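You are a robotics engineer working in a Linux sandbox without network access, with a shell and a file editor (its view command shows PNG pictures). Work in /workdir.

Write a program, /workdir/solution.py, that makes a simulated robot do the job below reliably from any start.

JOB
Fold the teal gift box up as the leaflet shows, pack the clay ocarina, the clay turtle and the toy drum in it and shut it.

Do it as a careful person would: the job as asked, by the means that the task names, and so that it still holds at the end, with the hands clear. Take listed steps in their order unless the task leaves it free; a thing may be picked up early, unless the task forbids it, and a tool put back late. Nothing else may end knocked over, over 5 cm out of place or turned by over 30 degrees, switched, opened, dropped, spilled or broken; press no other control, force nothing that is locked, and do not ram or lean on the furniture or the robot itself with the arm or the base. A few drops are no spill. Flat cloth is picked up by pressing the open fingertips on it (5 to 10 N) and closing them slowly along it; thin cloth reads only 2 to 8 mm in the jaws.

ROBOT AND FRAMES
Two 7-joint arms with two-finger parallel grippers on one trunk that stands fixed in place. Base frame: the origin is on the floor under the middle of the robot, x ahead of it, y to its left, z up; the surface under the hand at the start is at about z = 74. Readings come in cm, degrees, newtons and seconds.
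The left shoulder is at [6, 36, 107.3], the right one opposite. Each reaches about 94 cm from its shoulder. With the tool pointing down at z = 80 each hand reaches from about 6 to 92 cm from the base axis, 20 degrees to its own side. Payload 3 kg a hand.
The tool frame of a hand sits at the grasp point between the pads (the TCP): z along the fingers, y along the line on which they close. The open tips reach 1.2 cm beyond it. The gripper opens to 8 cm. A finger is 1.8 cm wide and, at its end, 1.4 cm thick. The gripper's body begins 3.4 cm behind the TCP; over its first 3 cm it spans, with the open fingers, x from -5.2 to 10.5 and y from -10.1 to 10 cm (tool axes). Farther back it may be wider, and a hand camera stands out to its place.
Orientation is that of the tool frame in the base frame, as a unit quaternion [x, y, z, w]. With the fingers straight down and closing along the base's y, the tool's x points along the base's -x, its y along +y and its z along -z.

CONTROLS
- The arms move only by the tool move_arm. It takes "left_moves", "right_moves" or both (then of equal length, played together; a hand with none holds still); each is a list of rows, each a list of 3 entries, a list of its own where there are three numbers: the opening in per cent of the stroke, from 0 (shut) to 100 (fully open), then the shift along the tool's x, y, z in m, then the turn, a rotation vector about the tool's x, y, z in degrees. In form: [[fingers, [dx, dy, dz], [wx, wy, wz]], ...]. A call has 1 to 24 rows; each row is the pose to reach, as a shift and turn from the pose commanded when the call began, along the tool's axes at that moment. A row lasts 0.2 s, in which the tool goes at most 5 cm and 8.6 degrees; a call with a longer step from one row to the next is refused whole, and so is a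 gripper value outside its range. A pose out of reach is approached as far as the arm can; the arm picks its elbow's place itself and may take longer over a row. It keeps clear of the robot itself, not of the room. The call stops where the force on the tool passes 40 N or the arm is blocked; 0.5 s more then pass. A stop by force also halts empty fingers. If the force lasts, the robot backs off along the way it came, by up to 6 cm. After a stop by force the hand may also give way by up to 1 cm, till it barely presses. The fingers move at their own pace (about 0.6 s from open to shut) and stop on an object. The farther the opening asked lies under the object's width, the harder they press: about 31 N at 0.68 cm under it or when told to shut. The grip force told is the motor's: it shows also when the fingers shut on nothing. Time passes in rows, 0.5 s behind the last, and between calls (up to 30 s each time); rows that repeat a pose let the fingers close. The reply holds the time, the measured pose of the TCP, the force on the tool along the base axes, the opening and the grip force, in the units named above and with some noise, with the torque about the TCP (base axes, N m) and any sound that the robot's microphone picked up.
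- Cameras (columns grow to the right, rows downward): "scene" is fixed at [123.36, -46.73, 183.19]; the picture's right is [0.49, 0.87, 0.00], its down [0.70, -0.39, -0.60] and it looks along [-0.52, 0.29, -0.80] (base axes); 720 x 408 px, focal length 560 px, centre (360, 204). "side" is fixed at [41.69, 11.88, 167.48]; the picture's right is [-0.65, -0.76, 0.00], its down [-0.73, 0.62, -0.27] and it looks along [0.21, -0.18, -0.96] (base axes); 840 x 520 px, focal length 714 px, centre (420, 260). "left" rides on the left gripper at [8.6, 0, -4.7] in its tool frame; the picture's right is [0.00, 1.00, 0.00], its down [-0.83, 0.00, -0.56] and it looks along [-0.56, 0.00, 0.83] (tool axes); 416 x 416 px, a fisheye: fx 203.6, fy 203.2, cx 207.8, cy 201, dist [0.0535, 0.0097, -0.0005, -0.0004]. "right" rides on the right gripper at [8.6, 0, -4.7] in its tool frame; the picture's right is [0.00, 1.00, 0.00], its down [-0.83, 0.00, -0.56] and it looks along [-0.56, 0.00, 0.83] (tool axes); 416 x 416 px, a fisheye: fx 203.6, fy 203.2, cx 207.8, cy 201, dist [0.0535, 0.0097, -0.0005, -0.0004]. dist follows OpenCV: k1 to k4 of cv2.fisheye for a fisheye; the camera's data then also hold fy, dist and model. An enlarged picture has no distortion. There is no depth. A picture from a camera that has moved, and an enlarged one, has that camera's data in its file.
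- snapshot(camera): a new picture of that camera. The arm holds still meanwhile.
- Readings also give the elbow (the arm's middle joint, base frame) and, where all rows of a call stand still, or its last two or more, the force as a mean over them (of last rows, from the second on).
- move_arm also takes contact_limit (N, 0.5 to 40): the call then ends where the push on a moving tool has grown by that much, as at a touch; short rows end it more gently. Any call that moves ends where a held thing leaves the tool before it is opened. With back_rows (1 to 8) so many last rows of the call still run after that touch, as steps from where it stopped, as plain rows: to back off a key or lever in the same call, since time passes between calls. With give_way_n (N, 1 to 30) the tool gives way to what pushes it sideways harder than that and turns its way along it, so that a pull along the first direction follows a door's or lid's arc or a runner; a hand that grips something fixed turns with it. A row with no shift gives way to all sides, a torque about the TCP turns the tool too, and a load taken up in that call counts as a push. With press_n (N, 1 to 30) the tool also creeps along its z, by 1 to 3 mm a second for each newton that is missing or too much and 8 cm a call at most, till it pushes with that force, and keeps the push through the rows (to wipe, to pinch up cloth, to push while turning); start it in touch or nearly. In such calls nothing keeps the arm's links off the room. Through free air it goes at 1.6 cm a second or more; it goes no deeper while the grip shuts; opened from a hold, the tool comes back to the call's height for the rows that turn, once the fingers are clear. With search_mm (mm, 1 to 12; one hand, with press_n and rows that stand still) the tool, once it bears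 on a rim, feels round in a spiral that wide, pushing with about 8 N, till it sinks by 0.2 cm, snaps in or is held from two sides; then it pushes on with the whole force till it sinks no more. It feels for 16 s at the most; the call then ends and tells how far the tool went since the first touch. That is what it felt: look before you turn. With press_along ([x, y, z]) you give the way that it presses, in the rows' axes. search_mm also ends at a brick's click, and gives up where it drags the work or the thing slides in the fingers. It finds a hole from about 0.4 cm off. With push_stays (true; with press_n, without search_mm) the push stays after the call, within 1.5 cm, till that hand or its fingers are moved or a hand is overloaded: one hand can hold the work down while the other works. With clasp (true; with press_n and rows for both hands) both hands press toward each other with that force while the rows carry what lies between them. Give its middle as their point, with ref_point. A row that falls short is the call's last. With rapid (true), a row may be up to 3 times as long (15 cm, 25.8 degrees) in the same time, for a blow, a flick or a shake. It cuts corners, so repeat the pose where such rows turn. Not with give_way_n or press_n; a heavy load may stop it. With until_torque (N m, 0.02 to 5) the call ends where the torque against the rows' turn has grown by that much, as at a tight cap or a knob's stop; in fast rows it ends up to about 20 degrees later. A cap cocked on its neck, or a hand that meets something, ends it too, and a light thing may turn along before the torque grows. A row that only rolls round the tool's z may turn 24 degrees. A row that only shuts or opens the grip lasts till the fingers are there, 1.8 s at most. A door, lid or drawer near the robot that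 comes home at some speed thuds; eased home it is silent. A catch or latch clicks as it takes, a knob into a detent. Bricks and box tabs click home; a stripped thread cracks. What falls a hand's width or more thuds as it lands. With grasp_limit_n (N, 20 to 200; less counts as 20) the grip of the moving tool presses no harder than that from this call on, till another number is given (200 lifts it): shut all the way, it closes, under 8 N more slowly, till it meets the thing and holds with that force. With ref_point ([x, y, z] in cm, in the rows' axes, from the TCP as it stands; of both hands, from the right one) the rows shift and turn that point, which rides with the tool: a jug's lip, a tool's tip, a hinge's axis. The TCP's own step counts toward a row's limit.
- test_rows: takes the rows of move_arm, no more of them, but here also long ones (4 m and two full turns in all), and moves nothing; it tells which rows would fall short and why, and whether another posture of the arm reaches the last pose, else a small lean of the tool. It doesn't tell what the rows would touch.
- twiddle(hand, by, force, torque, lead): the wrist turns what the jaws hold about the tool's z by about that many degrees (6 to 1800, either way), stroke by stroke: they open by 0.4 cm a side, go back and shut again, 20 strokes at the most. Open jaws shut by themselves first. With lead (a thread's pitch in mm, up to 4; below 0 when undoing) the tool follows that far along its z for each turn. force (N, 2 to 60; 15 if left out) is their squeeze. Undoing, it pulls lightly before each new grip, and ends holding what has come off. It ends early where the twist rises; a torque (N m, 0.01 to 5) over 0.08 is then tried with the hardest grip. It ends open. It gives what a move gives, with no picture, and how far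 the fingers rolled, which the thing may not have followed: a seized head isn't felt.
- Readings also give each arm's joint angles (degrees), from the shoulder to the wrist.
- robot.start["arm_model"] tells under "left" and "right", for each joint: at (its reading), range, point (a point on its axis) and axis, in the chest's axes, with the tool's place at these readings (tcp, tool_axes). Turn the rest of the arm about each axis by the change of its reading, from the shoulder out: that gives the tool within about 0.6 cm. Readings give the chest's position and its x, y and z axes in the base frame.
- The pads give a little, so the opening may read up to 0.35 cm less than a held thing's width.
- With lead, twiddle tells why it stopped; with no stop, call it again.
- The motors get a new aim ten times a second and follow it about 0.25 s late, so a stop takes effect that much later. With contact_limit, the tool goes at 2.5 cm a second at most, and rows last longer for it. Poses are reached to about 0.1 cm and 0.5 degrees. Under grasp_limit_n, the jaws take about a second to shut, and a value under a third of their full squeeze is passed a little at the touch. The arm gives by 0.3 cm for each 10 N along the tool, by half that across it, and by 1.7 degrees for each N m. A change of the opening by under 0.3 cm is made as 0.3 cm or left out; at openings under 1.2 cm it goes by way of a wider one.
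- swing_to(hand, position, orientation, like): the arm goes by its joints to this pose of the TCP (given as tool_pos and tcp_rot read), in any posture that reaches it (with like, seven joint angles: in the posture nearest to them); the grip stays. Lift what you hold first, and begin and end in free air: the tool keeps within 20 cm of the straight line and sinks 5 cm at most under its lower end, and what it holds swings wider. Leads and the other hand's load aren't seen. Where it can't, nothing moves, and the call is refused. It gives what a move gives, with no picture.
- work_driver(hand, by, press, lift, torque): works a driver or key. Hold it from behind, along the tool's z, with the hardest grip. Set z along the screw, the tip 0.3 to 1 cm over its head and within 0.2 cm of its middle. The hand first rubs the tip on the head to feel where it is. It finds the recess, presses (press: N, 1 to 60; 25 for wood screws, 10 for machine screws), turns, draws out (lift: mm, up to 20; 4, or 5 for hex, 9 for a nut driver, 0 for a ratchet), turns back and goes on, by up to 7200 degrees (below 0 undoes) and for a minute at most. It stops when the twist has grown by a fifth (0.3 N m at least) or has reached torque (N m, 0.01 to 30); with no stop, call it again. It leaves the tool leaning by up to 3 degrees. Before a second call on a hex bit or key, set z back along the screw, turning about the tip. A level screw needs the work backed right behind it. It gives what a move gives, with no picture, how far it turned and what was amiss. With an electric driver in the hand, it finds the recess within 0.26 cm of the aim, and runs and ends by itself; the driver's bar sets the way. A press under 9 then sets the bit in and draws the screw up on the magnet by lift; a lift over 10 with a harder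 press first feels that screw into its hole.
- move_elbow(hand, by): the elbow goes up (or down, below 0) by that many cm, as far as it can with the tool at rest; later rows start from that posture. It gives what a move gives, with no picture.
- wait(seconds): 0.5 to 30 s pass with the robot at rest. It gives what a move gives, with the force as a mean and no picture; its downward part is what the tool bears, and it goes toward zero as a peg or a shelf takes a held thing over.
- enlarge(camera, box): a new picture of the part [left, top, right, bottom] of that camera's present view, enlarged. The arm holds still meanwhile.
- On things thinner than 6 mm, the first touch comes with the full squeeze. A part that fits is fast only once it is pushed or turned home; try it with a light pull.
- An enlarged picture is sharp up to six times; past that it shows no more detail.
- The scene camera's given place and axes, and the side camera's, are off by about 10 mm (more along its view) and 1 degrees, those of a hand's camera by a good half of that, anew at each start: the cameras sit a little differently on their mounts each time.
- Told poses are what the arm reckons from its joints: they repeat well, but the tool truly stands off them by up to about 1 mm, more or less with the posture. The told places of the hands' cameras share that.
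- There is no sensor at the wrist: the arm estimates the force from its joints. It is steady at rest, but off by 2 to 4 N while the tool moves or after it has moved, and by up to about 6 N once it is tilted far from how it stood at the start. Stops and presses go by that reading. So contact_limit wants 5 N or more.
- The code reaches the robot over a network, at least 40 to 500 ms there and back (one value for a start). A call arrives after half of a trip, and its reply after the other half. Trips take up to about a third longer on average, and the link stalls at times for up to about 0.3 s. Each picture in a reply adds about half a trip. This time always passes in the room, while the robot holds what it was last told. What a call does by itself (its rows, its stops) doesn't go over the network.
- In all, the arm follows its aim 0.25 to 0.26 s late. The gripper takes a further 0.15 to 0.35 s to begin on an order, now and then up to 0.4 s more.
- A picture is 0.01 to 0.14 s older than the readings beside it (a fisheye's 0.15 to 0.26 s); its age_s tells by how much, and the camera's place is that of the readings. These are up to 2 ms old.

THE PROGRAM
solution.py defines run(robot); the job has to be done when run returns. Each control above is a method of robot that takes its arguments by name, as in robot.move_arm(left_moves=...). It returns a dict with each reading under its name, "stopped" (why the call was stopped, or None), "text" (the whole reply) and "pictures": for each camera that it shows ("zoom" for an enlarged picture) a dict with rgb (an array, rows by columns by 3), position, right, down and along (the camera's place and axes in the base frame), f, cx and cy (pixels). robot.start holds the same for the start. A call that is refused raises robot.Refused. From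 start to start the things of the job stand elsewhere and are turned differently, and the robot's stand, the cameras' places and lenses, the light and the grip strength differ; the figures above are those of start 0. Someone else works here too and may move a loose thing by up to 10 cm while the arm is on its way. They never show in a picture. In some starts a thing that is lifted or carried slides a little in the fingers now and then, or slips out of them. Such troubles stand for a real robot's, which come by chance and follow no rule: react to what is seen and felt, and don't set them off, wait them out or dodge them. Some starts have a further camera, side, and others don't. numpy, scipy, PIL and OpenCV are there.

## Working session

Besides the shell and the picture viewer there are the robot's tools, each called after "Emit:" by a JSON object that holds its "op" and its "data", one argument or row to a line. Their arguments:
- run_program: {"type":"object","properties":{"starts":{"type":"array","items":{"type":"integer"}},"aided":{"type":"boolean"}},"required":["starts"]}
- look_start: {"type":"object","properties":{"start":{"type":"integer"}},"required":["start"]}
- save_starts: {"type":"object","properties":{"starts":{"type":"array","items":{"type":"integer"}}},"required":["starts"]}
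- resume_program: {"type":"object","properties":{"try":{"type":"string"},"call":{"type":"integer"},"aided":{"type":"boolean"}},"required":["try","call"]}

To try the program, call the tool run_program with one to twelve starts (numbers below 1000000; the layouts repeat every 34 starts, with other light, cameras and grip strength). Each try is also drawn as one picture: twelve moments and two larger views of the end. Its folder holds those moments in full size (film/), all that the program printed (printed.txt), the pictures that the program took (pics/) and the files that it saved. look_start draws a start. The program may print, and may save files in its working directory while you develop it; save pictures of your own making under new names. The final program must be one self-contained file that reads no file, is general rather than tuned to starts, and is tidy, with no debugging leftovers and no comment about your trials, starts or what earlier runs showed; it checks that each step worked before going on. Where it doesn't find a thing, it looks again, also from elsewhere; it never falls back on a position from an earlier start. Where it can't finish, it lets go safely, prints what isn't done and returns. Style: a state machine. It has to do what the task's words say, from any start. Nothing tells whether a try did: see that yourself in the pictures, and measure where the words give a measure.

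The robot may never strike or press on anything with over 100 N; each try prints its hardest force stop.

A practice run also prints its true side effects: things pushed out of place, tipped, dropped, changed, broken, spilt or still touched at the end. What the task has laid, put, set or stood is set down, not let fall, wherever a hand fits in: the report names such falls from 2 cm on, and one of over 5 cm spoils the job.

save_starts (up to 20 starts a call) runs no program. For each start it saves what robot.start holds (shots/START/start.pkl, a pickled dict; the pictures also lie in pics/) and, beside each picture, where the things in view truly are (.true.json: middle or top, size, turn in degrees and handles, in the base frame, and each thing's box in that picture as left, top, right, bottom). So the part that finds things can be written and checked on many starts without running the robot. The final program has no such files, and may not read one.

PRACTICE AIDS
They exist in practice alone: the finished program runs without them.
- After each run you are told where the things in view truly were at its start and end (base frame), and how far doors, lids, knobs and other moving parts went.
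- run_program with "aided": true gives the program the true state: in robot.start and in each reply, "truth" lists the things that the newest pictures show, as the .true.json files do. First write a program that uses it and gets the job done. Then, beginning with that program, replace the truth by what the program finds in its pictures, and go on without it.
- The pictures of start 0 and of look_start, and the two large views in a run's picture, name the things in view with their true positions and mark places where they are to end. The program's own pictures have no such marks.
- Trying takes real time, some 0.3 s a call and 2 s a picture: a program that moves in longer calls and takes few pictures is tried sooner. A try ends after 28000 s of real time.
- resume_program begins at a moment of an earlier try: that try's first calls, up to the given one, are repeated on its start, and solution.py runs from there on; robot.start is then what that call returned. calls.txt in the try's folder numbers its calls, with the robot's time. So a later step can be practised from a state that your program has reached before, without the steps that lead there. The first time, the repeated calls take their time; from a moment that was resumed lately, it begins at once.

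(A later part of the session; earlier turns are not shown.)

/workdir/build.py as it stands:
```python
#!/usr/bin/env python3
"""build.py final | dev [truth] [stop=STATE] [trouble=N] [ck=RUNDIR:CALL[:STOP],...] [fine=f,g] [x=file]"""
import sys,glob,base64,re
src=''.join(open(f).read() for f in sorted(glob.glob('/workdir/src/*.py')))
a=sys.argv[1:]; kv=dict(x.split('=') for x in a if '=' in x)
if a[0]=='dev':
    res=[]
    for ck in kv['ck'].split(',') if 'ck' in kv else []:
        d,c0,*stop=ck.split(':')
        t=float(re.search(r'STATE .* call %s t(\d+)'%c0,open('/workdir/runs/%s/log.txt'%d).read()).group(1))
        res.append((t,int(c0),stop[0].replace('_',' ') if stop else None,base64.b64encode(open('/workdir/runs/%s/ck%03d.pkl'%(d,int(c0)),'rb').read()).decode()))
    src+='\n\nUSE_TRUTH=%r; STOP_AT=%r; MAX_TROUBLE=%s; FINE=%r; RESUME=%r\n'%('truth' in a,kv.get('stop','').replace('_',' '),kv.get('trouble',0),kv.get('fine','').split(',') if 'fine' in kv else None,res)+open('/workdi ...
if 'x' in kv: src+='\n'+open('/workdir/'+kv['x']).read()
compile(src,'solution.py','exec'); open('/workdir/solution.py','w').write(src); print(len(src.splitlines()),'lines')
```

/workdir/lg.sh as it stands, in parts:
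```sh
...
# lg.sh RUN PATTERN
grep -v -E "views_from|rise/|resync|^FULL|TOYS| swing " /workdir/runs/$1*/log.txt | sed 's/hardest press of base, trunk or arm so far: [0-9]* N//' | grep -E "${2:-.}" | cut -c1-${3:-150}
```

```bash
cd /workdir && grep -E "^  210|^FULL" runs/104*/log.txt | sed 's/\\n/\n/g' | cut -c1-600
```

```text
  210 t463 raise_back/send  L(3.05 5.48 19.90|-0 2 -0|0.3) box -0.0 0.0 t4 rbe=89 bw=85 l=8 f=7 q [23.8, 51.2, 30.3, 65.2, -6.7, 70.9, -42.2] [-1.0, 42.5, 2.9, 93.8, 0.0, 63.0, -178.0] left hand out of reach, approached as far as the arm can: row 22 (row 22: the arm would meet the other arm; short by 0.6 cm and 0.0 degrees)
FULL "time_s: 464.4
left_tool_pos: [58.04, -18.31, 95.16]
left_tcp_rot: [0.693, 0.705, -0.146, -0.024]
left_contact_force: [1.0, -1.9, 2.8]
left_mean force: [-2.22, -0.59, 0.44]
left_torque: [0.1, 0.3, 0.01]
left_opening: 1.28
left_grasp_force: 0.9
left_joint angles: [23.8, 51.3, 30.3, 64.9, -6.7, 71.1, -42.2]
left_elbow: [31.02, 20.41, 121.51]
right_tool_pos: [67.23, -33.8, 80.51]
right_tcp_rot: [0.985, -0.004, -0.169, -0.016]
right_contact_force: [2.1, -0.6, 4.9]
right_mean force: [2.2, -0.43, 14.91]
right_torque: [0.05, 0.14, -0.04]
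right_opening: 8.0
right_grasp_force: 0.1
right_joint angles: [-1.3, 42.5, 3.2, 94.0, 0.3, 63.0, -178.4]
right_elbow: [33.41, -36.18, 125.01]
left joints allow a turn about the tool's z of: [10.0, -50.0]
chest position: [-0.02, 0.02, 107.3]
chest axes: [[1.0, 0.0, 0.0001], [0.0, 1.0, -0.0002], [-0.0001, 0.0002, 1.0]]
stops so far: 1, the hardest at 40 N
stopped in row 1 (right hand): the force on the tool passed its limit at 40 N (the readings are from after the stop); the commanded pose is now the measured one"
```

```bash
cd /workdir && grep -l "out of reach" runs/0[6-9]*/log.txt runs/10*/log.txt 2>/dev/null | xargs grep -h "out of reach" | sed -E 's/\(.*\) q/ q/' | cut -c1-300 | tail -40; grep -h "Trouble\|While" runs/10[23]*/printed.txt runs/09*/printed.txt | sort | uniq -c | sort -rn | head -30
```

```text
  253 t530 views_from/send  L(12.64 -5.75 18.82|-1 1 3|8.0) R(-4.39 22.20 20.26|1 -1 0|7.0) box -0.2 0.6 t0  q [17.4, -19.3, 35.5, 162.2, 4.9, 23.5, 38.6] [35.1, 27.7, -16.1, 96.1, -163.9, -32.7, 100.9] right hand out of reach, approached as far as the arm can: row 1 (row 1: joint 5, 6 at its end (1
  254 t531 let_go/send  L(12.65 -5.76 20.83|-0 0 1|8.0) R(-4.46 22.07 21.09|0 0 -0|8.0) box -0.2 0.6 t0 bw=-1 q [19.4, -22.9, 33.6, 161.4, 7.0, 27.8, 36.9] [35.6, 26.4, -16.5, 96.9, -164.1, -32.5, 100.9] right hand out of reach, approached as far as the arm can: row 1 (row 1: joint 5, 6 at its end (
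  255 t532 views_from/send  L(12.92 -4.44 21.49|-0 -0 1|8.0) R(-4.93 21.29 21.29|2 -0 0|8.0) box -0.2 0.6 t0  q [21.3, -21.5, 28.7, 159.8, 7.2, 28.8, 26.2] [35.9, 25.3, -16.9, 98.4, -164.3, -32.8, 100.9] right hand out of reach, approached as far as the arm can: row 1 (row 1: joint 5, 6 at its end (
  156 t356 raise_front/send  L(-0.01 -8.02 7.30|2 -4 -2|0.3) box -0.2 0.2 t3  q [18.0, 22.7, 31.6, 133.8, 1.3, 34.1, -48.2] [3.9, 41.0, 20.3, 115.5, -0.4, 25.1, -154.6] left hand out of reach, approached as far as the arm can: row 2 (row 2: the arm would meet the other arm; short by 0.4 cm and 0.0 d
  454 t984 views_from/send  L(17.70 -5.39 20.73|2 0 -0|8.0) R(-9.51 -1.23 25.43|2 0 -0|5.8) box 0.2 -2.5 t0  q [-73.7, 10.1, 115.5, 139.2, 163.5, -32.6, -169.4] [26.4, -30.0, 13.2, 160.7, 5.3, 39.7, -50.0] left hand out of reach, approached as far as the arm can: row 6 (row 6: joint 5, 6 at its end 
  455 t986 let_go/send  L(17.73 -5.40 20.93|2 0 -1|8.0) R(-9.53 -1.22 27.41|2 1 1|8.0) box 0.2 -2.5 t0  q [-74.1, 10.5, 115.9, 139.1, 163.1, -33.0, -168.9] [26.5, -32.2, 12.7, 159.0, 5.2, 43.6, -50.2] left hand out of reach, approached as far as the arm can: row 1 (row 1: joint 5, 6 at its end (1 is
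  456 t986 views_from/send  L(17.76 -5.30 20.93|1 0 -1|8.0) R(-10.30 -1.01 27.49|3 1 0|8.0) box 0.2 -2.5 t0  q [-73.1, 10.7, 114.8, 139.0, 163.1, -33.0, -170.2] [26.2, -32.3, 11.5, 158.7, 5.2, 45.4, -51.1] left hand out of reach, approached as far as the arm can: row 1 (row 1: joint 5, 6 at its end 
  404 t873 through/send  R(-2.98 -5.42 7.51|1 1 -1|4.6) box -0.3 -0.5 t0 f=93 l=82 q [-115.2, -56.9, 141.7, 84.2, 47.1, 85.3, -170.0] [-17.7, 17.9, 50.4, 152.8, -39.6, 12.4, -18.9] right hand out of reach, approached as far as the arm can: row 9 (row 9: the arm would meet the other arm; short by 0.1
  373 t908 through/send  R(-2.98 -4.36 7.73|-2 -3 -1|3.1) box -0.4 -0.2 t0 l=76 f=106 q [10.8, 66.4, 43.9, 72.9, -18.4, 77.7, -130.0] [-86.9, -24.7, 129.9, 169.6, -2.1, -32.7, -40.0] right hand out of reach, approached as far as the arm can: row 4 (row 4: joint 6 at its end (1 is at the shoulder); s
  374 t910 through/send  R(-2.96 -4.50 7.53|-2 -1 0|3.4) box -0.4 -0.2 t0 f=101 q [10.8, 66.4, 43.9, 72.9, -18.5, 77.7, -130.0] [-89.0, -24.3, 132.6, 169.6, -0.2, -32.9, -41.7] right hand out of reach, approached as far as the arm can: row 1 (row 1: joint 6 at its end (1 is at the shoulder); short b
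  376 t914 through/send  R(-3.04 -4.93 7.41|-1 2 -2|4.6) box -0.4 0.0 t0 l=82 q [-19.4, 33.8, 49.5, 112.6, -24.7, 56.1, -137.4] [-137.7, -8.0, 164.3, 163.7, -34.1, -6.5, -29.2] right hand out of reach, approached as far as the arm can: row 4 (row 4: joint 3 at its end (1 is at the shoulder); short b
  378 t917 free/send  R(-3.12 -4.99 7.78|-1 1 -4|4.6) box -0.4 0.0 t0  q [-21.2, 30.9, 51.8, 112.1, -22.1, 59.0, -138.8] [-138.4, -6.9, 164.8, 164.0, -34.4, -5.9, -29.2] right hand out of reach, approached as far as the arm can: row 1 (row 1: joint 3 at its end (1 is at the shoulder); short by 0.6 c
  391 t954 through/send  R(-2.87 -4.14 7.85|-2 0 -2|3.2) l=88 q [19.6, 61.1, 29.9, 72.3, -4.6, 76.6, -136.3] [-91.4, -22.8, 133.5, 169.5, -0.5, -32.7, -43.1] right hand out of reach, approached as far as the arm can: row 4 (row 4: joint 6 at its end (1 is at the shoulder); short by 0.8 cm and 3.0 de
  407 t995 through/send  R(-2.96 -4.11 7.86|-2 0 -1|3.0)  q [24.6, 58.7, 22.5, 73.0, 1.8, 76.3, -139.3] [-90.0, -22.8, 132.3, 169.9, -0.5, -32.5, -43.3] right hand out of reach, approached as far as the arm can: row 3 (row 3: joint 6 at its end (1 is at the shoulder); short by 0.3 cm and 1.0 degrees
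  422 t1036 through/send  R(-2.96 -4.24 7.96|-3 2 -3|3.2) box -0.1 -0.4 t0  q [23.2, 58.8, 24.8, 74.0, -0.1, 75.7, -138.3] [-88.7, -22.5, 131.6, 170.7, -0.4, -32.8, -42.5] right hand out of reach, approached as far as the arm can: row 3 (row 3: joint 6 at its end (1 is at the shoulder); short by 0.3
  391 t849 through/send  R(-3.08 -5.09 7.40|-1 -1 -1|4.2) box -2.2 -5.4 t0  q [2.2, 74.5, 58.3, 72.8, -35.3, 84.2, -126.4] [-130.3, -9.1, 163.8, 161.3, -23.1, -4.1, -29.6] right hand out of reach, approached as far as the arm can: row 6 (row 6: joint 3 at its end (1 is at the shoulder); short by 0.1
  393 t852 through/send  R(-3.08 -5.13 7.38|-2 -0 0|4.6) box -2.2 -5.4 t0  q [-32.9, 49.5, 66.3, 108.2, -44.4, 66.6, -131.1] [-130.1, -9.2, 163.6, 161.3, -23.1, -4.1, -29.5] right hand out of reach, approached as far as the arm can: row 1 (row 1: joint 3 at its end (1 is at the shoulder); short by 0
  234 t511 lift_edge/send  L(4.42 30.96 0.01|-1 6 1|0.0)  q [59.8, 27.3, -0.5, 140.1, 1.7, 12.5, -33.0] [-5.7, 29.3, 34.5, 147.2, 39.7, 0.3, -105.1] left hand out of reach, approached as far as the arm can: row 3 (row 3: the arm would meet the other arm; short by 0.5 cm and 0.0 degrees)
  235 t512 free/send  L(4.42 30.96 0.01|-0 7 0|0.0)  q [59.8, 27.3, -0.5, 140.1, 1.7, 12.5, -33.0] [-5.7, 29.3, 34.5, 147.2, 39.7, 0.3, -105.1] left hand out of reach, approached as far as the arm can: row 1 (row 1: the arm would meet the other arm; short by 1.0 cm and 0.0 degrees)
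  259 t552 lift_edge/send  L(4.44 30.99 0.01|1 7 1|0.0)  q [47.1, 28.0, 8.4, 139.2, -16.4, 13.7, -20.7] [-5.9, 29.3, 33.6, 147.3, 35.6, 0.2, -101.0] left hand out of reach, approached as far as the arm can: row 2 (row 2: the arm would meet the other arm; short by 0.4 cm and 0.0 degrees)
  260 t552 free/send  L(4.44 30.98 0.01|1 7 1|0.0)  q [47.1, 28.0, 8.4, 139.2, -16.4, 13.7, -20.7] [-5.9, 29.3, 33.6, 147.3, 35.6, 0.2, -101.0] left hand out of reach, approached as far as the arm can: row 1 (row 1: the arm would meet the other arm; short by 1.0 cm and 0.0 degrees)
  234 t510 lift_edge/send  L(4.43 31.01 0.17|-0 8 -2|0.0) f=2 q [42.5, 28.0, 12.4, 139.3, -24.0, 14.2, -13.7] [-7.8, 29.7, 35.3, 147.9, 34.1, -0.4, -100.8] left hand out of reach, approached as far as the arm can: row 3 (row 3: the arm would meet the other arm; short by 0.4 cm and 0.0 degrees)
  235 t510 free/send  L(4.43 31.01 0.17|-0 8 -2|0.0)  q [42.5, 28.0, 12.4, 139.3, -24.0, 14.2, -13.7] [-7.8, 29.7, 35.3, 147.9, 34.1, -0.4, -100.8] left hand out of reach, approached as far as the arm can: row 1 (row 1: the arm would meet the other arm; short by 1.0 cm and 0.0 degrees)
  255 t545 touch/send  L(4.36 31.13 0.00|-2 3 -1|0.0)  q [40.7, 28.6, 13.5, 138.8, -25.2, 14.5, -14.3] [-6.4, 29.4, 34.2, 147.4, 35.8, 0.2, -101.4] left hand out of reach, approached as far as the arm can: row 8 (row 8: the arm would meet the other arm; short by 0.4 cm and 0.0 degrees)
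  275 t581 touch/send*  L(4.38 31.13 -0.01|-1 2 -0|0.0)  q [38.4, 29.0, 15.0, 138.6, -28.7, 14.6, -12.3] [-5.3, 29.1, 33.4, 147.0, 38.0, 0.4, -103.0] left hand out of reach, approached as far as the arm can: row 9 (row 9: the arm would meet the other arm; short by 0.4 cm and 0.0 degrees)
   off 0.14 ['left hand out of reach, approached as far as the arm can: row 1']
   off 0.15 ['right hand out of reach, approached as far as the arm can: row 1']
  278 t630 touch/send*  L(12.94 20.22 -0.01|1 2 -1|0.0) box 0.1 0.7 t26  q [35.0, 28.0, 5.2, 138.7, -10.0, 13.9, 48.2] [-99.4, -31.9, 141.5, 143.2, 78.3, 24.3, -117.6] left hand out of reach, approached as far as the arm can: row 7 (row 7: the arm would meet the other arm; short by 0.4 cm and 0.0 de
  280 t632 touch/send  L(12.94 20.22 -0.01|1 2 -1|0.0) box 0.1 0.7 t26  q [35.0, 28.0, 5.2, 138.7, -10.0, 13.9, 48.2] [-99.4, -31.9, 141.5, 143.2, 78.3, 24.3, -117.6] left hand out of reach, approached as far as the arm can: row 3 (row 3: the arm would meet the other arm; short by 0.4 cm and 0.0 deg
  295 t664 fold_wing/send  L(14.93 20.21 3.98|-1 1 -1|0.0) box 0.1 0.7 t26  q [28.9, 20.0, 8.9, 144.0, -14.3, 14.8, 30.8] [-98.9, -32.2, 141.0, 143.1, 78.3, 24.8, -117.1] left hand out of reach, approached as far as the arm can: row 10 (row 10: the arm would meet the other arm; short by 0.0 cm and 4
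  296 t665 lift_edge/send  L(14.93 20.27 4.00|-1 2 -2|0.0) box 0.1 0.7 t26  q [29.0, 19.9, 8.9, 144.2, -14.4, 14.7, 30.8] [-98.9, -32.2, 141.0, 143.1, 78.3, 24.8, -117.1] left hand out of reach, approached as far as the arm can: row 1 (row 1: the arm would meet the other arm; short by 0.4 cm and 6.0
  297 t666 free/send  L(14.94 20.27 3.99|-1 2 -1|0.0) box 0.1 0.7 t26  q [29.0, 19.9, 8.9, 144.2, -14.4, 14.7, 30.8] [-98.9, -32.2, 141.0, 143.1, 78.3, 24.8, -117.1] left hand out of reach, approached as far as the arm can: row 1 (row 1: the arm would meet the other arm; short by 1.0 cm and 0.0 degr
  316 t704 touch/send  L(12.95 20.14 0.02|3 -2 -2|0.0) box 0.1 0.8 t27  q [35.3, 27.9, 4.8, 138.7, -10.3, 13.9, 48.3] [-98.9, -32.0, 141.1, 143.3, 78.5, 24.5, -117.2] left hand out of reach, approached as far as the arm can: row 8 (row 8: the arm would meet the other arm; short by 0.4 cm and 0.0 deg
  338 t769 pick_up/send  L(17.03 -27.63 7.95|1 -1 -0|7.2)  q [18.7, 85.9, 1.8, 25.1, -35.3, 38.3, -126.8] [-2.5, -23.7, 2.3, 138.5, 0.9, 65.1, -90.7] left hand out of reach, approached as far as the arm can: row 1 (row 1: the arm is stretched; short by 1.0 cm and 0.0 degrees)
  347 t784 pick_up/send  L(16.12 -26.76 20.14|1 1 -1|7.4)  q [25.3, 73.8, -11.0, 28.5, -22.4, 53.9, -120.6] [-1.1, -23.5, 1.2, 138.2, 0.2, 65.3, -90.4] left hand out of reach, approached as far as the arm can: row 9 (row 9: the arm is stretched; short by 1.4 cm and 2.0 degrees)
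  355 t800 pick_up/send  L(16.27 -26.86 20.17|1 0 -1|7.4)  q [23.8, 74.5, -6.8, 26.7, -26.5, 54.5, -120.5] [-2.2, -23.5, 2.3, 138.3, 0.6, 65.2, -90.5] left hand out of reach, approached as far as the arm can: row 9 (row 9: the arm is stretched; short by 1.2 cm and 2.0 degrees)
  365 t819 pick_up/send  L(16.77 -27.58 9.99|1 1 -0|7.4)  q [21.1, 83.4, -4.5, 26.3, -29.4, 41.4, -124.3] [-1.0, -23.6, 1.0, 138.3, 0.3, 65.3, -90.2] left hand out of reach, approached as far as the arm can: row 1 (row 1: the arm is stretched; short by 1.0 cm and 0.0 degrees)
  386 t816 press_lid/send  L(0.81 12.31 26.68|0 -1 1|7.4)  q [26.2, 8.2, 22.0, 116.9, -4.7, 55.0, 38.2] [8.9, 36.4, 20.8, 73.7, -12.8, 72.4, -149.3] left hand out of reach, approached as far as the arm can: row 2 (row 2: the arm would meet the other arm; short by 0.8 cm and 3.0 degrees) hardest pres
  210 t463 raise_back/send  L(3.05 5.48 19.90|-0 2 -0|0.3) box -0.0 0.0 t4 rbe=89 bw=85 l=8 f=7 q [23.8, 51.2, 30.3, 65.2, -6.7, 70.9, -42.2] [-1.0, 42.5, 2.9, 93.8, 0.0, 63.0, -178.0] left hand out of reach, approached as far as the arm can: row 22 (row 22: the arm would meet the other arm; short b
  219 t478 views_from/send  L(14.78 11.48 27.93|-1 -1 3|8.0) R(-14.94 8.49 28.04|0 -1 1|8.0)  q [31.1, 61.2, 8.9, 28.7, -7.7, 90.2, -63.3] [-18.6, 17.1, 18.8, 102.5, -5.8, 61.6, -77.7] left hand out of reach, approached as far as the arm can: row 5 (row 5: the arm is stretched; short by 3.0 cm and 1
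      8 While letting go: the left hand fell short of its pose
      7 Trouble with back wall: the left hand fell short of its pose
      4 Trouble with pack: the left hand fell short of its pose
      4 Trouble with pack: stopped in row 6 (left hand): the arm was blocked (forearm on something outside); the commanded pose is now the measured one
      1 Trouble with wings: stopped in row 3 (left hand): the force on the tool passed its limit at 40 N (the readings are from after the stop); the commanded pose is now the measured one
      1 Trouble with shut: the left hand fell short of its pose
      1 Trouble with pack: the fingers met something beside the clay ocarina
      1 Trouble with inner wall: the right hand slipped off the ears
```

```bash
cd /workdir && for s in 156 158; do echo == $s; cat runs/103_start$s/printed.txt | cut -c1-150; grep -n -E "enlarge|move_elbow" runs/103_start$s/calls.txt | awk '{print $1,$2,$4}' | cut -d: -f2 | tail -45 | tr '\n' ';'; echo; done; cat dev/p4.py; cat dev/p3.py
```

```text
== 156
Trouble with pack: stopped in row 6 (left hand): the arm was blocked (forearm on something outside); the commanded pose is now the measured one
The box is folded, packed and shut.
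105 273.1 enlarge;124 323.5 enlarge;125 324.4 enlarge;138 366.1 enlarge;139 366.9 enlarge;158 423.5 enlarge;159 424.4 enlarge;171 454.3 enlarge;172 455.0 enlarge;180 483.8 enlarge;181 484.7 enlarge;184 494.2 move_elbow;209 550.2 enlarge;210 551.0 enlarge;230 616.3 enlarge;231 617.0 enlarge;235 627.9 move_elbow;240 639.5 move_elbow;264 701.3 enlarge;265 702.1 enlarge;269 713.6 move_elbow;274 724.6 move_elbow;296 785.2 enlarge;297 786.0 enlarge;300 794.7 move_elbow;302 797.2 enlarge;310 814.0 enlarge;311 814.8 enlarge;314 824.0 move_elbow;316 826.4 enlarge;328 854.7 enlarge;329 855.5 enlarge;332 863.0 move_elbow;334 865.5 enlarge;345 890.6 enlarge;346 891.4 enlarge;349 899.0 move_elbow;351 901.4 enlarge;362 930.6 enlarge;363 931.4 enlarge;371 955.6 enlarge;372 956.4 enlarge;384 991.2 enlarge;397 1029.4 enlarge;398 1030.2 enlarge;
== 158
Trouble with pack: the fingers met something beside the clay ocarina
Trouble with pack: stopped in row 6 (left hand): the arm was blocked (forearm on something outside); the commanded pose is now the measured one
Trouble with pack: stopped in row 6 (left hand): the arm was blocked (forearm on something outside); the commanded pose is now the measured one
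Trouble with pack: stopped in row 6 (left hand): the arm was blocked (forearm on something outside); the commanded pose is now the measured one
The box is folded, packed and shut.
199 467.4 enlarge;200 467.9 enlarge;220 529.5 enlarge;221 530.1 enlarge;225 539.9 move_elbow;230 549.4 move_elbow;254 603.6 enlarge;255 604.1 enlarge;259 614.0 move_elbow;264 624.3 move_elbow;286 677.6 enlarge;287 678.2 enlarge;290 685.7 move_elbow;292 687.6 enlarge;300 702.5 enlarge;301 703.0 enlarge;304 711.0 move_elbow;306 712.9 enlarge;313 727.8 enlarge;314 728.3 enlarge;317 736.2 move_elbow;319 738.2 enlarge;326 752.0 enlarge;327 752.6 enlarge;330 759.9 move_elbow;332 761.9 enlarge;339 775.9 enlarge;340 776.4 enlarge;343 784.4 move_elbow;345 786.4 enlarge;357 811.7 enlarge;358 812.3 enlarge;361 819.3 move_elbow;363 821.3 enlarge;374 846.1 enlarge;375 846.6 enlarge;378 852.4 move_elbow;380 854.3 enlarge;391 880.6 enlarge;392 881.1 enlarge;400 902.0 enlarge;401 902.5 enlarge;413 935.2 enlarge;427 974.0 enlarge;428 974.5 enlarge;
from v1 import *
from types import SimpleNamespace as NS
r=sys.argv[1]
c=pickle.load(open('/workdir/runs/'+r,'rb'))
J=Job.__new__(Job); J.box=b=Box(*c['stand'],c['folds']); J.desk=NS(**c['desk']); J.toys={n:Toy(*t) for n,t in c['toys'].items()}
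for n in J.unpacked():
    p2=J.surroundings(n,1.5)[1]; G=grasps(n,J.toys[n],p2); print(n,J.toys[n])
    for h,(cost,P) in G.items():
        ab=P._replace(place=P.place-9*P.axes[:,2])
        print(' ',h,'%.1f'%cost,hand_angles(h,P.axes),'stretch %.1f above %.1f over %.1f'%(stretch(h,P),stretch(h,ab),stretch(h,over(ab,20))),'twist %.0f'%twist(h,P),'clr %.1f'%clearance(P,p2),'fore %.1f'%np.linalg.norm(p2-forearm_end(h,P),axis=1).min())
from v1 import *
import glob,re
from types import SimpleNamespace as NS
for r in sorted(sum((glob.glob('/workdir/runs/%s_*'%a) for a in sys.argv[1:]),[])):
    m=re.search(r'STATE pack call (\d+)',open(r+'/log.txt').read())
    if not m: continue
    c=pickle.load(open(r+'/ck%03d.pkl'%int(m.group(1)),'rb'))
    J=Job.__new__(Job); J.box=b=Box(*c['stand'],c['folds']); J.desk=NS(**c['desk']); J.toys={n:Toy(*t) for n,t in c['toys'].items()}; o='%s'%(int(r.split('start')[1])%34)
    for n in KINDS:
        others,pts=J.surroundings(n); p2=J.surroundings(n,1.5)[1]
        G=grasps(n,J.toys[n],p2); SL={h:slot(n,h,b,others,pts) for h in G}; h=min(G,key=lambda h:G[h][0]+SL[h][0]); P=G[h][1]
        a=hand_angles(h,P.axes); p=b.local(SL[h][1].place); off=abs((a[0]-J.toys[n].heading+90)%180-90)
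        o+=' |%s%.0f o%.0f c%.0f w%.1f k%.1f s%.0f'%(h[0],a[1],off*(n!='toy drum'),G[h][0],np.linalg.norm(J.desk.obstacles-forearm_end(h,P),axis=1).min(),clearance(P,p2),stretch(h,P)) if G[h][0]>2 or off>40 and 'tur' in n else ' |%s'%h[0]; J.toys[n]=Toy(b.world((*p[:2],0.3)),0)
    print(o)
```

```bash
cd /workdir/dev; python3 adopt.py 103_start156 297 pack; python3 adopt.py 103_start158 287 pack; python3 p4.py 103_start156/ck297.pkl;  python3 p4.py 103_start158/ck287.pkl; cd ..; sed -n 298,312p runs/103_start156/calls.txt | tr '\n' ';'; ./build.py dev trouble=4 ck=103_start156:297:shut,103_start158:287:shut
```

```text
[61.41 -2.67 88.5 ] 0.038 {'back wall': 25, 'lid': 2, 'flap': 46, 'left wing': 99, 'right wing': 96} {'clay ocarina': array([ 15.75, -27.01]), 'clay turtle': array([15.29, -4.76]), 'toy drum': array([15.46,  9.99])}
[ 61.5  -15.2   88.56] 0.042 {'back wall': 27, 'lid': 1, 'flap': 48, 'left wing': 98, 'right wing': 95} {'clay ocarina': array([ 20.98, -21.57]), 'clay turtle': array([20.1 ,  0.98]), 'toy drum': array([16.97, 17.42])}
clay ocarina Toy(place=array([88.82, 12.37, 74.  ]), heading=np.float64(123.9140656093335))
  left 9.2 [ 18.91 -32.    -0.  ] stretch 71.0 above 65.9 over 65.3 twist 95 clr 1.6 fore 13.2
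  right 163.2 [378.91 -40.    -0.  ] stretch 78.2 above 71.1 over 69.8 twist 122 clr 1.6 fore 9.2
clay turtle Toy(place=array([66.57, 12.49, 74.  ]), heading=np.float64(118.27240741880544))
  left 0.9 [103.27  -8.    -0.  ] stretch 58.8 above 58.7 over 59.5 twist 8 clr 1.5 fore 17.1
  right 1.1 [298.27   0.    -0.  ] stretch 69.6 above 68.8 over 69.4 twist 35 clr 1.3 fore 19.1
toy drum Toy(place=array([51.82, 13.04, 74.  ]), heading=np.float64(66.02575756702471))
  left 0.7 [81.03 -8.   -0.  ] stretch 44.6 above 43.9 over 44.9 twist 24 clr 1.7 fore 15.9
  right 1.2 [291.03  -8.    -0.  ] stretch 60.6 above 60.3 over 61.0 twist 17 clr 2.2 fore 13.4
clay ocarina Toy(place=array([83.59,  5.23, 74.  ]), heading=np.float64(143.88179097369613))
  left 4.0 [  8.88 -24.     0.  ] stretch 69.4 above 65.1 over 64.8 twist 101 clr 3.8 fore 13.8
  right 7.8 [353.88 -40.    -0.  ] stretch 71.6 above 65.7 over 64.7 twist 95 clr 2.7 fore 13.5
clay turtle Toy(place=array([61.02,  4.92, 74.  ]), heading=np.float64(-177.49972463779616))
  left 0.0 [182.5   0.   -0. ] stretch 55.4 above 54.4 over 55.1 twist 77 clr 2.3 fore 15.4
  right 0.3 [182.5   0.   -0. ] stretch 60.7 above 59.8 over 60.4 twist 79 clr 2.3 fore 17.4
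toy drum Toy(place=array([44.51,  2.2 , 74.  ]), heading=np.float64(145.41416410825335))
  left 0.0 [55.41  0.   -0.  ] stretch 43.7 above 42.5 over 43.4 twist 38 clr 2.4 fore 17.0
  right 1.6 [220.41 -16.    -0.  ] stretch 52.5 above 54.2 over 55.2 twist 49 clr 1.5 fore 15.7
298 789.7 s move_arm;299 793.4 s move_arm;300 794.7 s move_elbow;301 796.7 s move_arm;302 797.2 s enlarge;303 799.9 s move_arm;304 802.2 s move_arm;305 803.8 s move_arm;306 805.7 s move_arm;307 808.2 s move_arm;308 811.6 s move_arm;309 813.4 s swing_to;310 814.0 s enlarge;311 814.8 s enlarge;312 818.5 s move_arm;1814 lines
```

Emit:
{"op": "resume_program", "data": {
  "try": "103_start158",
  "call": 287,
  "aided": true
}}

```text
start 158: the program ran to its end; ended at 861 s after 90 calls; force stops 1, the hardest at 47 N; side effects: none; picture: runs/105_start158/film.png
truly, at the start (base frame, cm): teal gift box middle [69.8, -14.3, 74.1], turned 92.0 degrees; clay ocarina middle [83.7, 5.3, 75.1], turned 147.0 degrees; teal gift box inside top [69.7, -14.3, 74.3], turned 92.0 degrees; clay turtle middle [61.6, 4.7, 75.1], turned 1.0 degrees; toy drum middle [44.4, 2.0, 75.1], turned 168.0 degrees; leaflet middle [55.9, 23.6, 87.3], turned -2.0 degrees; teal gift box left back ear middle [60.4, -24.8, 74.1], turned to 0.0 degrees (shut 90.0, open 0.0); teal gift box left lid wing middle [50.8, -24.0, 74.1], turned to 0.0 degrees (shut 90.0, open 0.0); teal gift box back wall middle [60.1, -14.6, 74.1], turned to -0.0 degrees (shut 90.0, open 0.0); teal gift box lid middle [50.9, -14.8, 74.1], turned to 0.0 degrees (shut 90.0, open 0.0); teal gift box left side middle [70.1, -24.5, 74.1], turned to -0.0 degrees (shut 90.0, open 0.0); teal gift box lid flap middle [42.2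, -15.1, 74.1], turned to 0.0 degrees (shut 90.0, open 0.0); teal gift box right lid wing middle [50.4, -5.7, 74.1], turned to 0.0 degrees (shut 90.0, open 0.0); teal gift box right back ear middle [59.9, -4.4, 74.1], turned to 0.0 degrees (shut 90.0, open 0.0); teal gift box left front ear middle [79.8, -24.3, 74.1], turned to -0.0 degrees (shut 90.0, open 0.0); teal gift box right side middle [69.6, -4.1, 74.1], turned to -0.0 degrees (shut 90.0, open 0.0)
truly, at the end (base frame, cm): teal gift box middle [52.1, -21.2, 74.1], turned 85.0 degrees; clay ocarina middle [50.3, -24.3, 75.4], turned -93.0 degrees; teal gift box inside top [51.9, -21.2, 74.3], turned 85.0 degrees; clay turtle middle [50.5, -18.7, 75.4], turned -95.0 degrees; toy drum middle [55.4, -19.8, 75.4], turned -136.0 degrees; teal gift box right lid wing middle [35.9, -12.6, 81.6], turned to 93.1 degrees (shut 90.0, open 0.0); teal gift box left lid wing middle [34.6, -26.7, 81.6], turned to 93.5 degrees (shut 90.0, open 0.0); teal gift box lid flap middle [28.3, -19.0, 84.9], turned to 47.5 degrees (shut 90.0, open 0.0); teal gift box right back ear middle [45.6, -15.9, 76.6], turned to 87.6 degrees (shut 90.0, open 0.0); teal gift box left back ear middle [44.8, -25.3, 76.7], turned to 88.4 degrees (shut 90.0, open 0.0); teal gift box right side middle [52.8, -13.7, 76.7], turned to 91.4 degrees (shut 90.0, open 0.0); teal gift box left side middle [51.4, -28.8, 76.7], turned to 90.6 degrees (shut 90.0, open 0.0); teal gift box lid middle [34.7, -19.6, 79.8], turned to -1.2 degrees (shut 90.0, open 0.0); teal gift box back wall middle [42.7, -20.3, 75.4], turned to 29.2 degrees (shut 90.0, open 0.0); teal gift box wall top middle [58.9, -21.8, 79.2], turned to 93.6 degrees (shut 90.0, open 0.0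); teal gift box left front ear middle [58.5, -26.5, 76.7], turned to 89.6 degrees (shut 90.0, open 0.0)
truly, parts that move: teal gift box left back ear turns from 90 (shut) to 0 (open) degrees: 0 at the start, -47.7 to 169.1 on the way, 88.4 at the end; teal gift box left lid wing turns from 90 (shut) to 0 (open) degrees: 0 at the start, 0 to 171.6 on the way, 93.5 at the end; teal gift box back wall turns from 90 (shut) to 0 (open) degrees: -0 at the start, -0.8 to 88.6 on the way, 29.2 at the end; teal gift box lid turns from 90 (shut) to 0 (open) degrees: 0 at the start, -1.2 to 10.8 on the way, -1.2 at the end; teal gift box left side turns from 90 (shut) to 0 (open) degrees: -0 at the start, -0 to 152.7 on the way, 90.6 at the end; teal gift box lid flap turns from 90 (shut) to 0 (open) degrees: 0 at the start, 0 to 96 on the way, 47.5 at the end; teal gift box right lid wing turns from 90 (shut) to 0 (open) degrees: 0 at the start, 0 to 171.5 on the way, 93.1 at the end; teal gift box right back ear turns from 90 (shut) to 0 (open) degrees: 0 at the start, -51.3 to 166.1 on the way, 87.6 at the end
Trouble with pack: the fingers met something beside the clay ocarina
Trouble with pack: stopped in row 5 (left hand): the force on the tool passed its limit at 47 N (the readings are from after the stop); the commanded pose is now the measured one
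The box is folded, packed and shut.
```

```bash
cd /workdir && cp dev/final_v2.py solution.py; grep -v -E "views_from|rise/|resync|TOYS" runs/105*/log.txt | sed 's/hardest press of base, trunk or arm so far: [0-9]* N//' | cut -c1-220 | head -48; grep FULL runs/105*/log.txt | sed 's/\\n/\n/g' | grep -E "left_|hardest" | cut -c1-200; grep -o "hardest press of base, trunk or arm so far: [0-9]* N" runs/105*/log.txt | sort | uniq -c
```

```text
STATE pack call 287 t678
  288 t680 stand_aside/send  R(-21.22 13.02 35.01|-1 -1 1|8.0) lfe=90
  289 t684 pick_up/send  L(20.33 -18.24 12.21|-0 0 2|7.1) fw=90 iw=97 rfe=90
  290 t685 swing left elbow [13.0, 52.1, 15.5, 75.9, -40.6, 37.9, -121.4] [23.0, 50.8, 1.6, 77.1, -25.1, 34.0, -128.6]  SHORT
  291 t687 pick_up/send  L(20.34 -18.21 9.06|0 1 1|7.1) 
  293 t690 pick_up/send  L(20.93 -20.88 3.45|-1 1 0|7.1) MOVED ocarina 0.7 -5.2 
  294 t691 touch/send*  L(21.05 -21.39 2.55|0 2 1|7.1) 
## Trouble with pack: the fingers met something beside the clay ocarina
  295 t693 free/send  L(21.07 -21.31 5.48|0 1 1|7.1) 
  296 t694 free/send  R(-21.20 13.01 37.99|1 -1 1|8.0) 
  299 t701 swing right [4.2, -11.2, 2.9, 137.3, 1.2, 53.5, -82.4] [-11.3, -11.3, 18.2, 136.9, 4.5, 54.0, -84.9] 
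LOOK 301 (61.5 -15.2 88.5) mis 0.045 cpu 0.2 err -0.20 0.08 0.5 bw=27/28 l=1/-0 f=48/48 lw=98/93 rw=94/94
STATE pack call 301 t701
  302 t704 stand_aside/send  R(-21.17 13.02 35.00|1 -1 0|8.0) 
  303 t708 pick_up/send  L(16.20 -18.12 11.67|0 1 2|7.2) 
  304 t709 swing left elbow [22.1, 52.0, 4.1, 79.6, -36.1, 21.0, -131.8] [22.0, 51.9, 4.2, 79.7, -36.1, 21.1, -131.8]  SHORT
  305 t711 pick_up/send  L(16.29 -18.07 8.56|0 2 1|7.2) 
  307 t714 pick_up/send  L(16.03 -21.66 3.36|-1 2 1|7.2) 
  308 t716 touch/send  L(16.00 -23.34 1.49|0 1 1|7.2)  q [22.0, 77.6, 5.1, 48.1, -31.0, 25.8, -139.8] [-12.6, -24.4, 11.5, 138.4, 4.9, 65.6, -93.9] the left forearm leant on something, up to 33 N 
  309 t719 grip/send  L(15.79 -23.27 1.63|-1 0 4|3.9)  q [22.2, 77.4, 4.9, 48.5, -31.2, 25.7, -139.7] [-12.6, -24.4, 11.5, 138.4, 4.9, 65.6, -93.9] the left forearm leant on something, up to 33 N 
  310 t723 lay_in/send  L(-2.30 1.82 7.27|-1 -2 6|3.9) box -6.3 9.4 t0 MOVED ocarina -25.2 -18.2  q [42.2, 55.4, 3.9, 69.8, -3.9, 54.8, -44.7] [-12.6, -24.4, 11.5, 138.4, 4.9, 65.6, -93.8] the left forearm leant on somet
FULL "time_s: 725.2\nleft_tool_pos: [59.83, -18.19, 81.87]\nleft_tcp_rot: [0.715, 0.699, -0.005, 0.011]\nleft_contact_force: [-0.7, 0.2, 3.0]\nleft_torque: [0.11, 0.06, -0.03]\nleft_opening: 3.86\nleft_grasp_force: 22.8\
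  311 t725 lay_in/send*  L(-3.06 1.56 6.62|0 1 3|3.9) box -6.2 9.3 t0 MOVED ocarina 0.3 -0.7 wt=95 iw=85  stopped in row 5 (left hand): the force on the tool passed its limit at 47 N (the readings are from after the stop
## Trouble with pack: stopped in row 5 (left hand): the force on the tool passed its limit at 47 N (the readings are from after the stop); the commanded pose is now the measured one
  312 t726 touch/send*  L(-3.01 1.47 6.61|0 0 2|3.9) box -6.2 9.2 t0  
  313 t728 free/send  L(-3.01 1.47 6.61|-0 0 2|4.9) box -6.2 9.2 t0  
  314 t730 free/send  L(-3.04 1.51 9.56|0 -0 1|4.9) box -6.2 9.2 t0 MOVED ocarina 9.5 -1.6  
  315 t731 free/send  R(-21.14 13.04 38.08|-0 -0 0|8.0) box -6.2 9.2 t0  
LOOK 319 (52.1 -21.0 85.0) mis 0.041 cpu 0.9 err -0.20 0.01 0.0 bw=28/29 l=1/-0 f=47/48 lw=98/93 rw=97/94
LOOK 322 (52.2 -21.0 85.0) mis 0.042 cpu 0.1 err -0.17 0.04 -0.0 bw=28/29 l=1/-1 f=47/48 lw=96/93 rw=94/94
STATE pack call 322 t739
  323 t744 stand_aside/send  L(56.45 8.87 35.07|-1 0 1|8.0) MOVED leaflet 0.0 0.2  
  324 t748 pick_up/send  R(1.68 -16.77 12.55|-0 -1 1|7.1)  
  325 t750 pick_up/send  R(1.67 -16.77 9.47|-0 -0 0|7.1)  
  327 t752 pick_up/send  R(1.78 -16.83 3.19|-1 1 2|7.1)  
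  328 t754 touch/send  R(2.11 -16.74 0.49|0 -1 1|7.1)  
  329 t757 grip/send  R(2.08 -16.75 0.51|0 -1 2|4.4)  
  330 t763 lay_in/send  R(-0.57 -7.80 7.57|0 -1 -0|4.4) MOVED ocarina -9.1 -1.9  
  331 t768 lay_in/send  R(-3.28 1.66 7.58|-0 -1 0|4.4) MOVED ocarina -9.6 -1.9  
  332 t770 lay_in/send  R(-3.30 1.69 2.34|0 -1 1|4.4)  
  333 t773 touch/send*  R(-3.32 1.69 0.80|-0 -1 2|4.4)  
  334 t775 lay_in/send  R(-3.31 1.69 0.80|0 -1 2|5.3)  
  335 t777 lay_in/send  R(-3.29 1.64 6.73|-0 -1 -1|5.3)  
  339 t788 swing right [68.0, -61.7, -58.6, 150.6, -50.2, 79.3, -42.0] [14.5, -31.4, -13.2, 154.7, -8.1, 56.3, -77.4] 
LOOK 341 (52.1 -21.0 85.1) mis 0.047 cpu 0.2 err -0.17 -0.00 0.1 bw=28/29 l=0/-1 f=48/48 lw=96/93 rw=95/94
STATE pack call 341 t788
  342 t791 stand_aside/send  R(-15.25 2.83 34.97|1 1 0|7.9)  
  343 t795 pick_up/send  L(26.54 -6.45 12.47|-1 -0 2|7.4)  
left_tool_pos: [59.83, -18.19, 81.87]
left_tcp_rot: [0.715, 0.699, -0.005, 0.011]
left_contact_force: [-0.7, 0.2, 3.0]
left_torque: [0.11, 0.06, -0.03]
left_opening: 3.86
left_grasp_force: 22.8
left_joint angles: [42.1, 57.0, 4.5, 68.2, -3.8, 53.7, -44.6]
left_elbow: [28.6, 14.79, 117.6]
hardest press of base, trunk or arm so far: 32 N
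stops so far: 1, the hardest at 47 N
     53 hardest press of base, trunk or arm so far: 32 N
```

```bash
cd /workdir; grep -h -o "hardest press of base, trunk or arm so far: [0-9]* N" runs/0[6-9]*/log.txt | sort | uniq -c | sort -k12 -n | tail
```

```text
     30 hardest press of base, trunk or arm so far: 41 N
     72 hardest press of base, trunk or arm so far: 38 N
     75 hardest press of base, trunk or arm so far: 31 N
     83 hardest press of base, trunk or arm so far: 42 N
```

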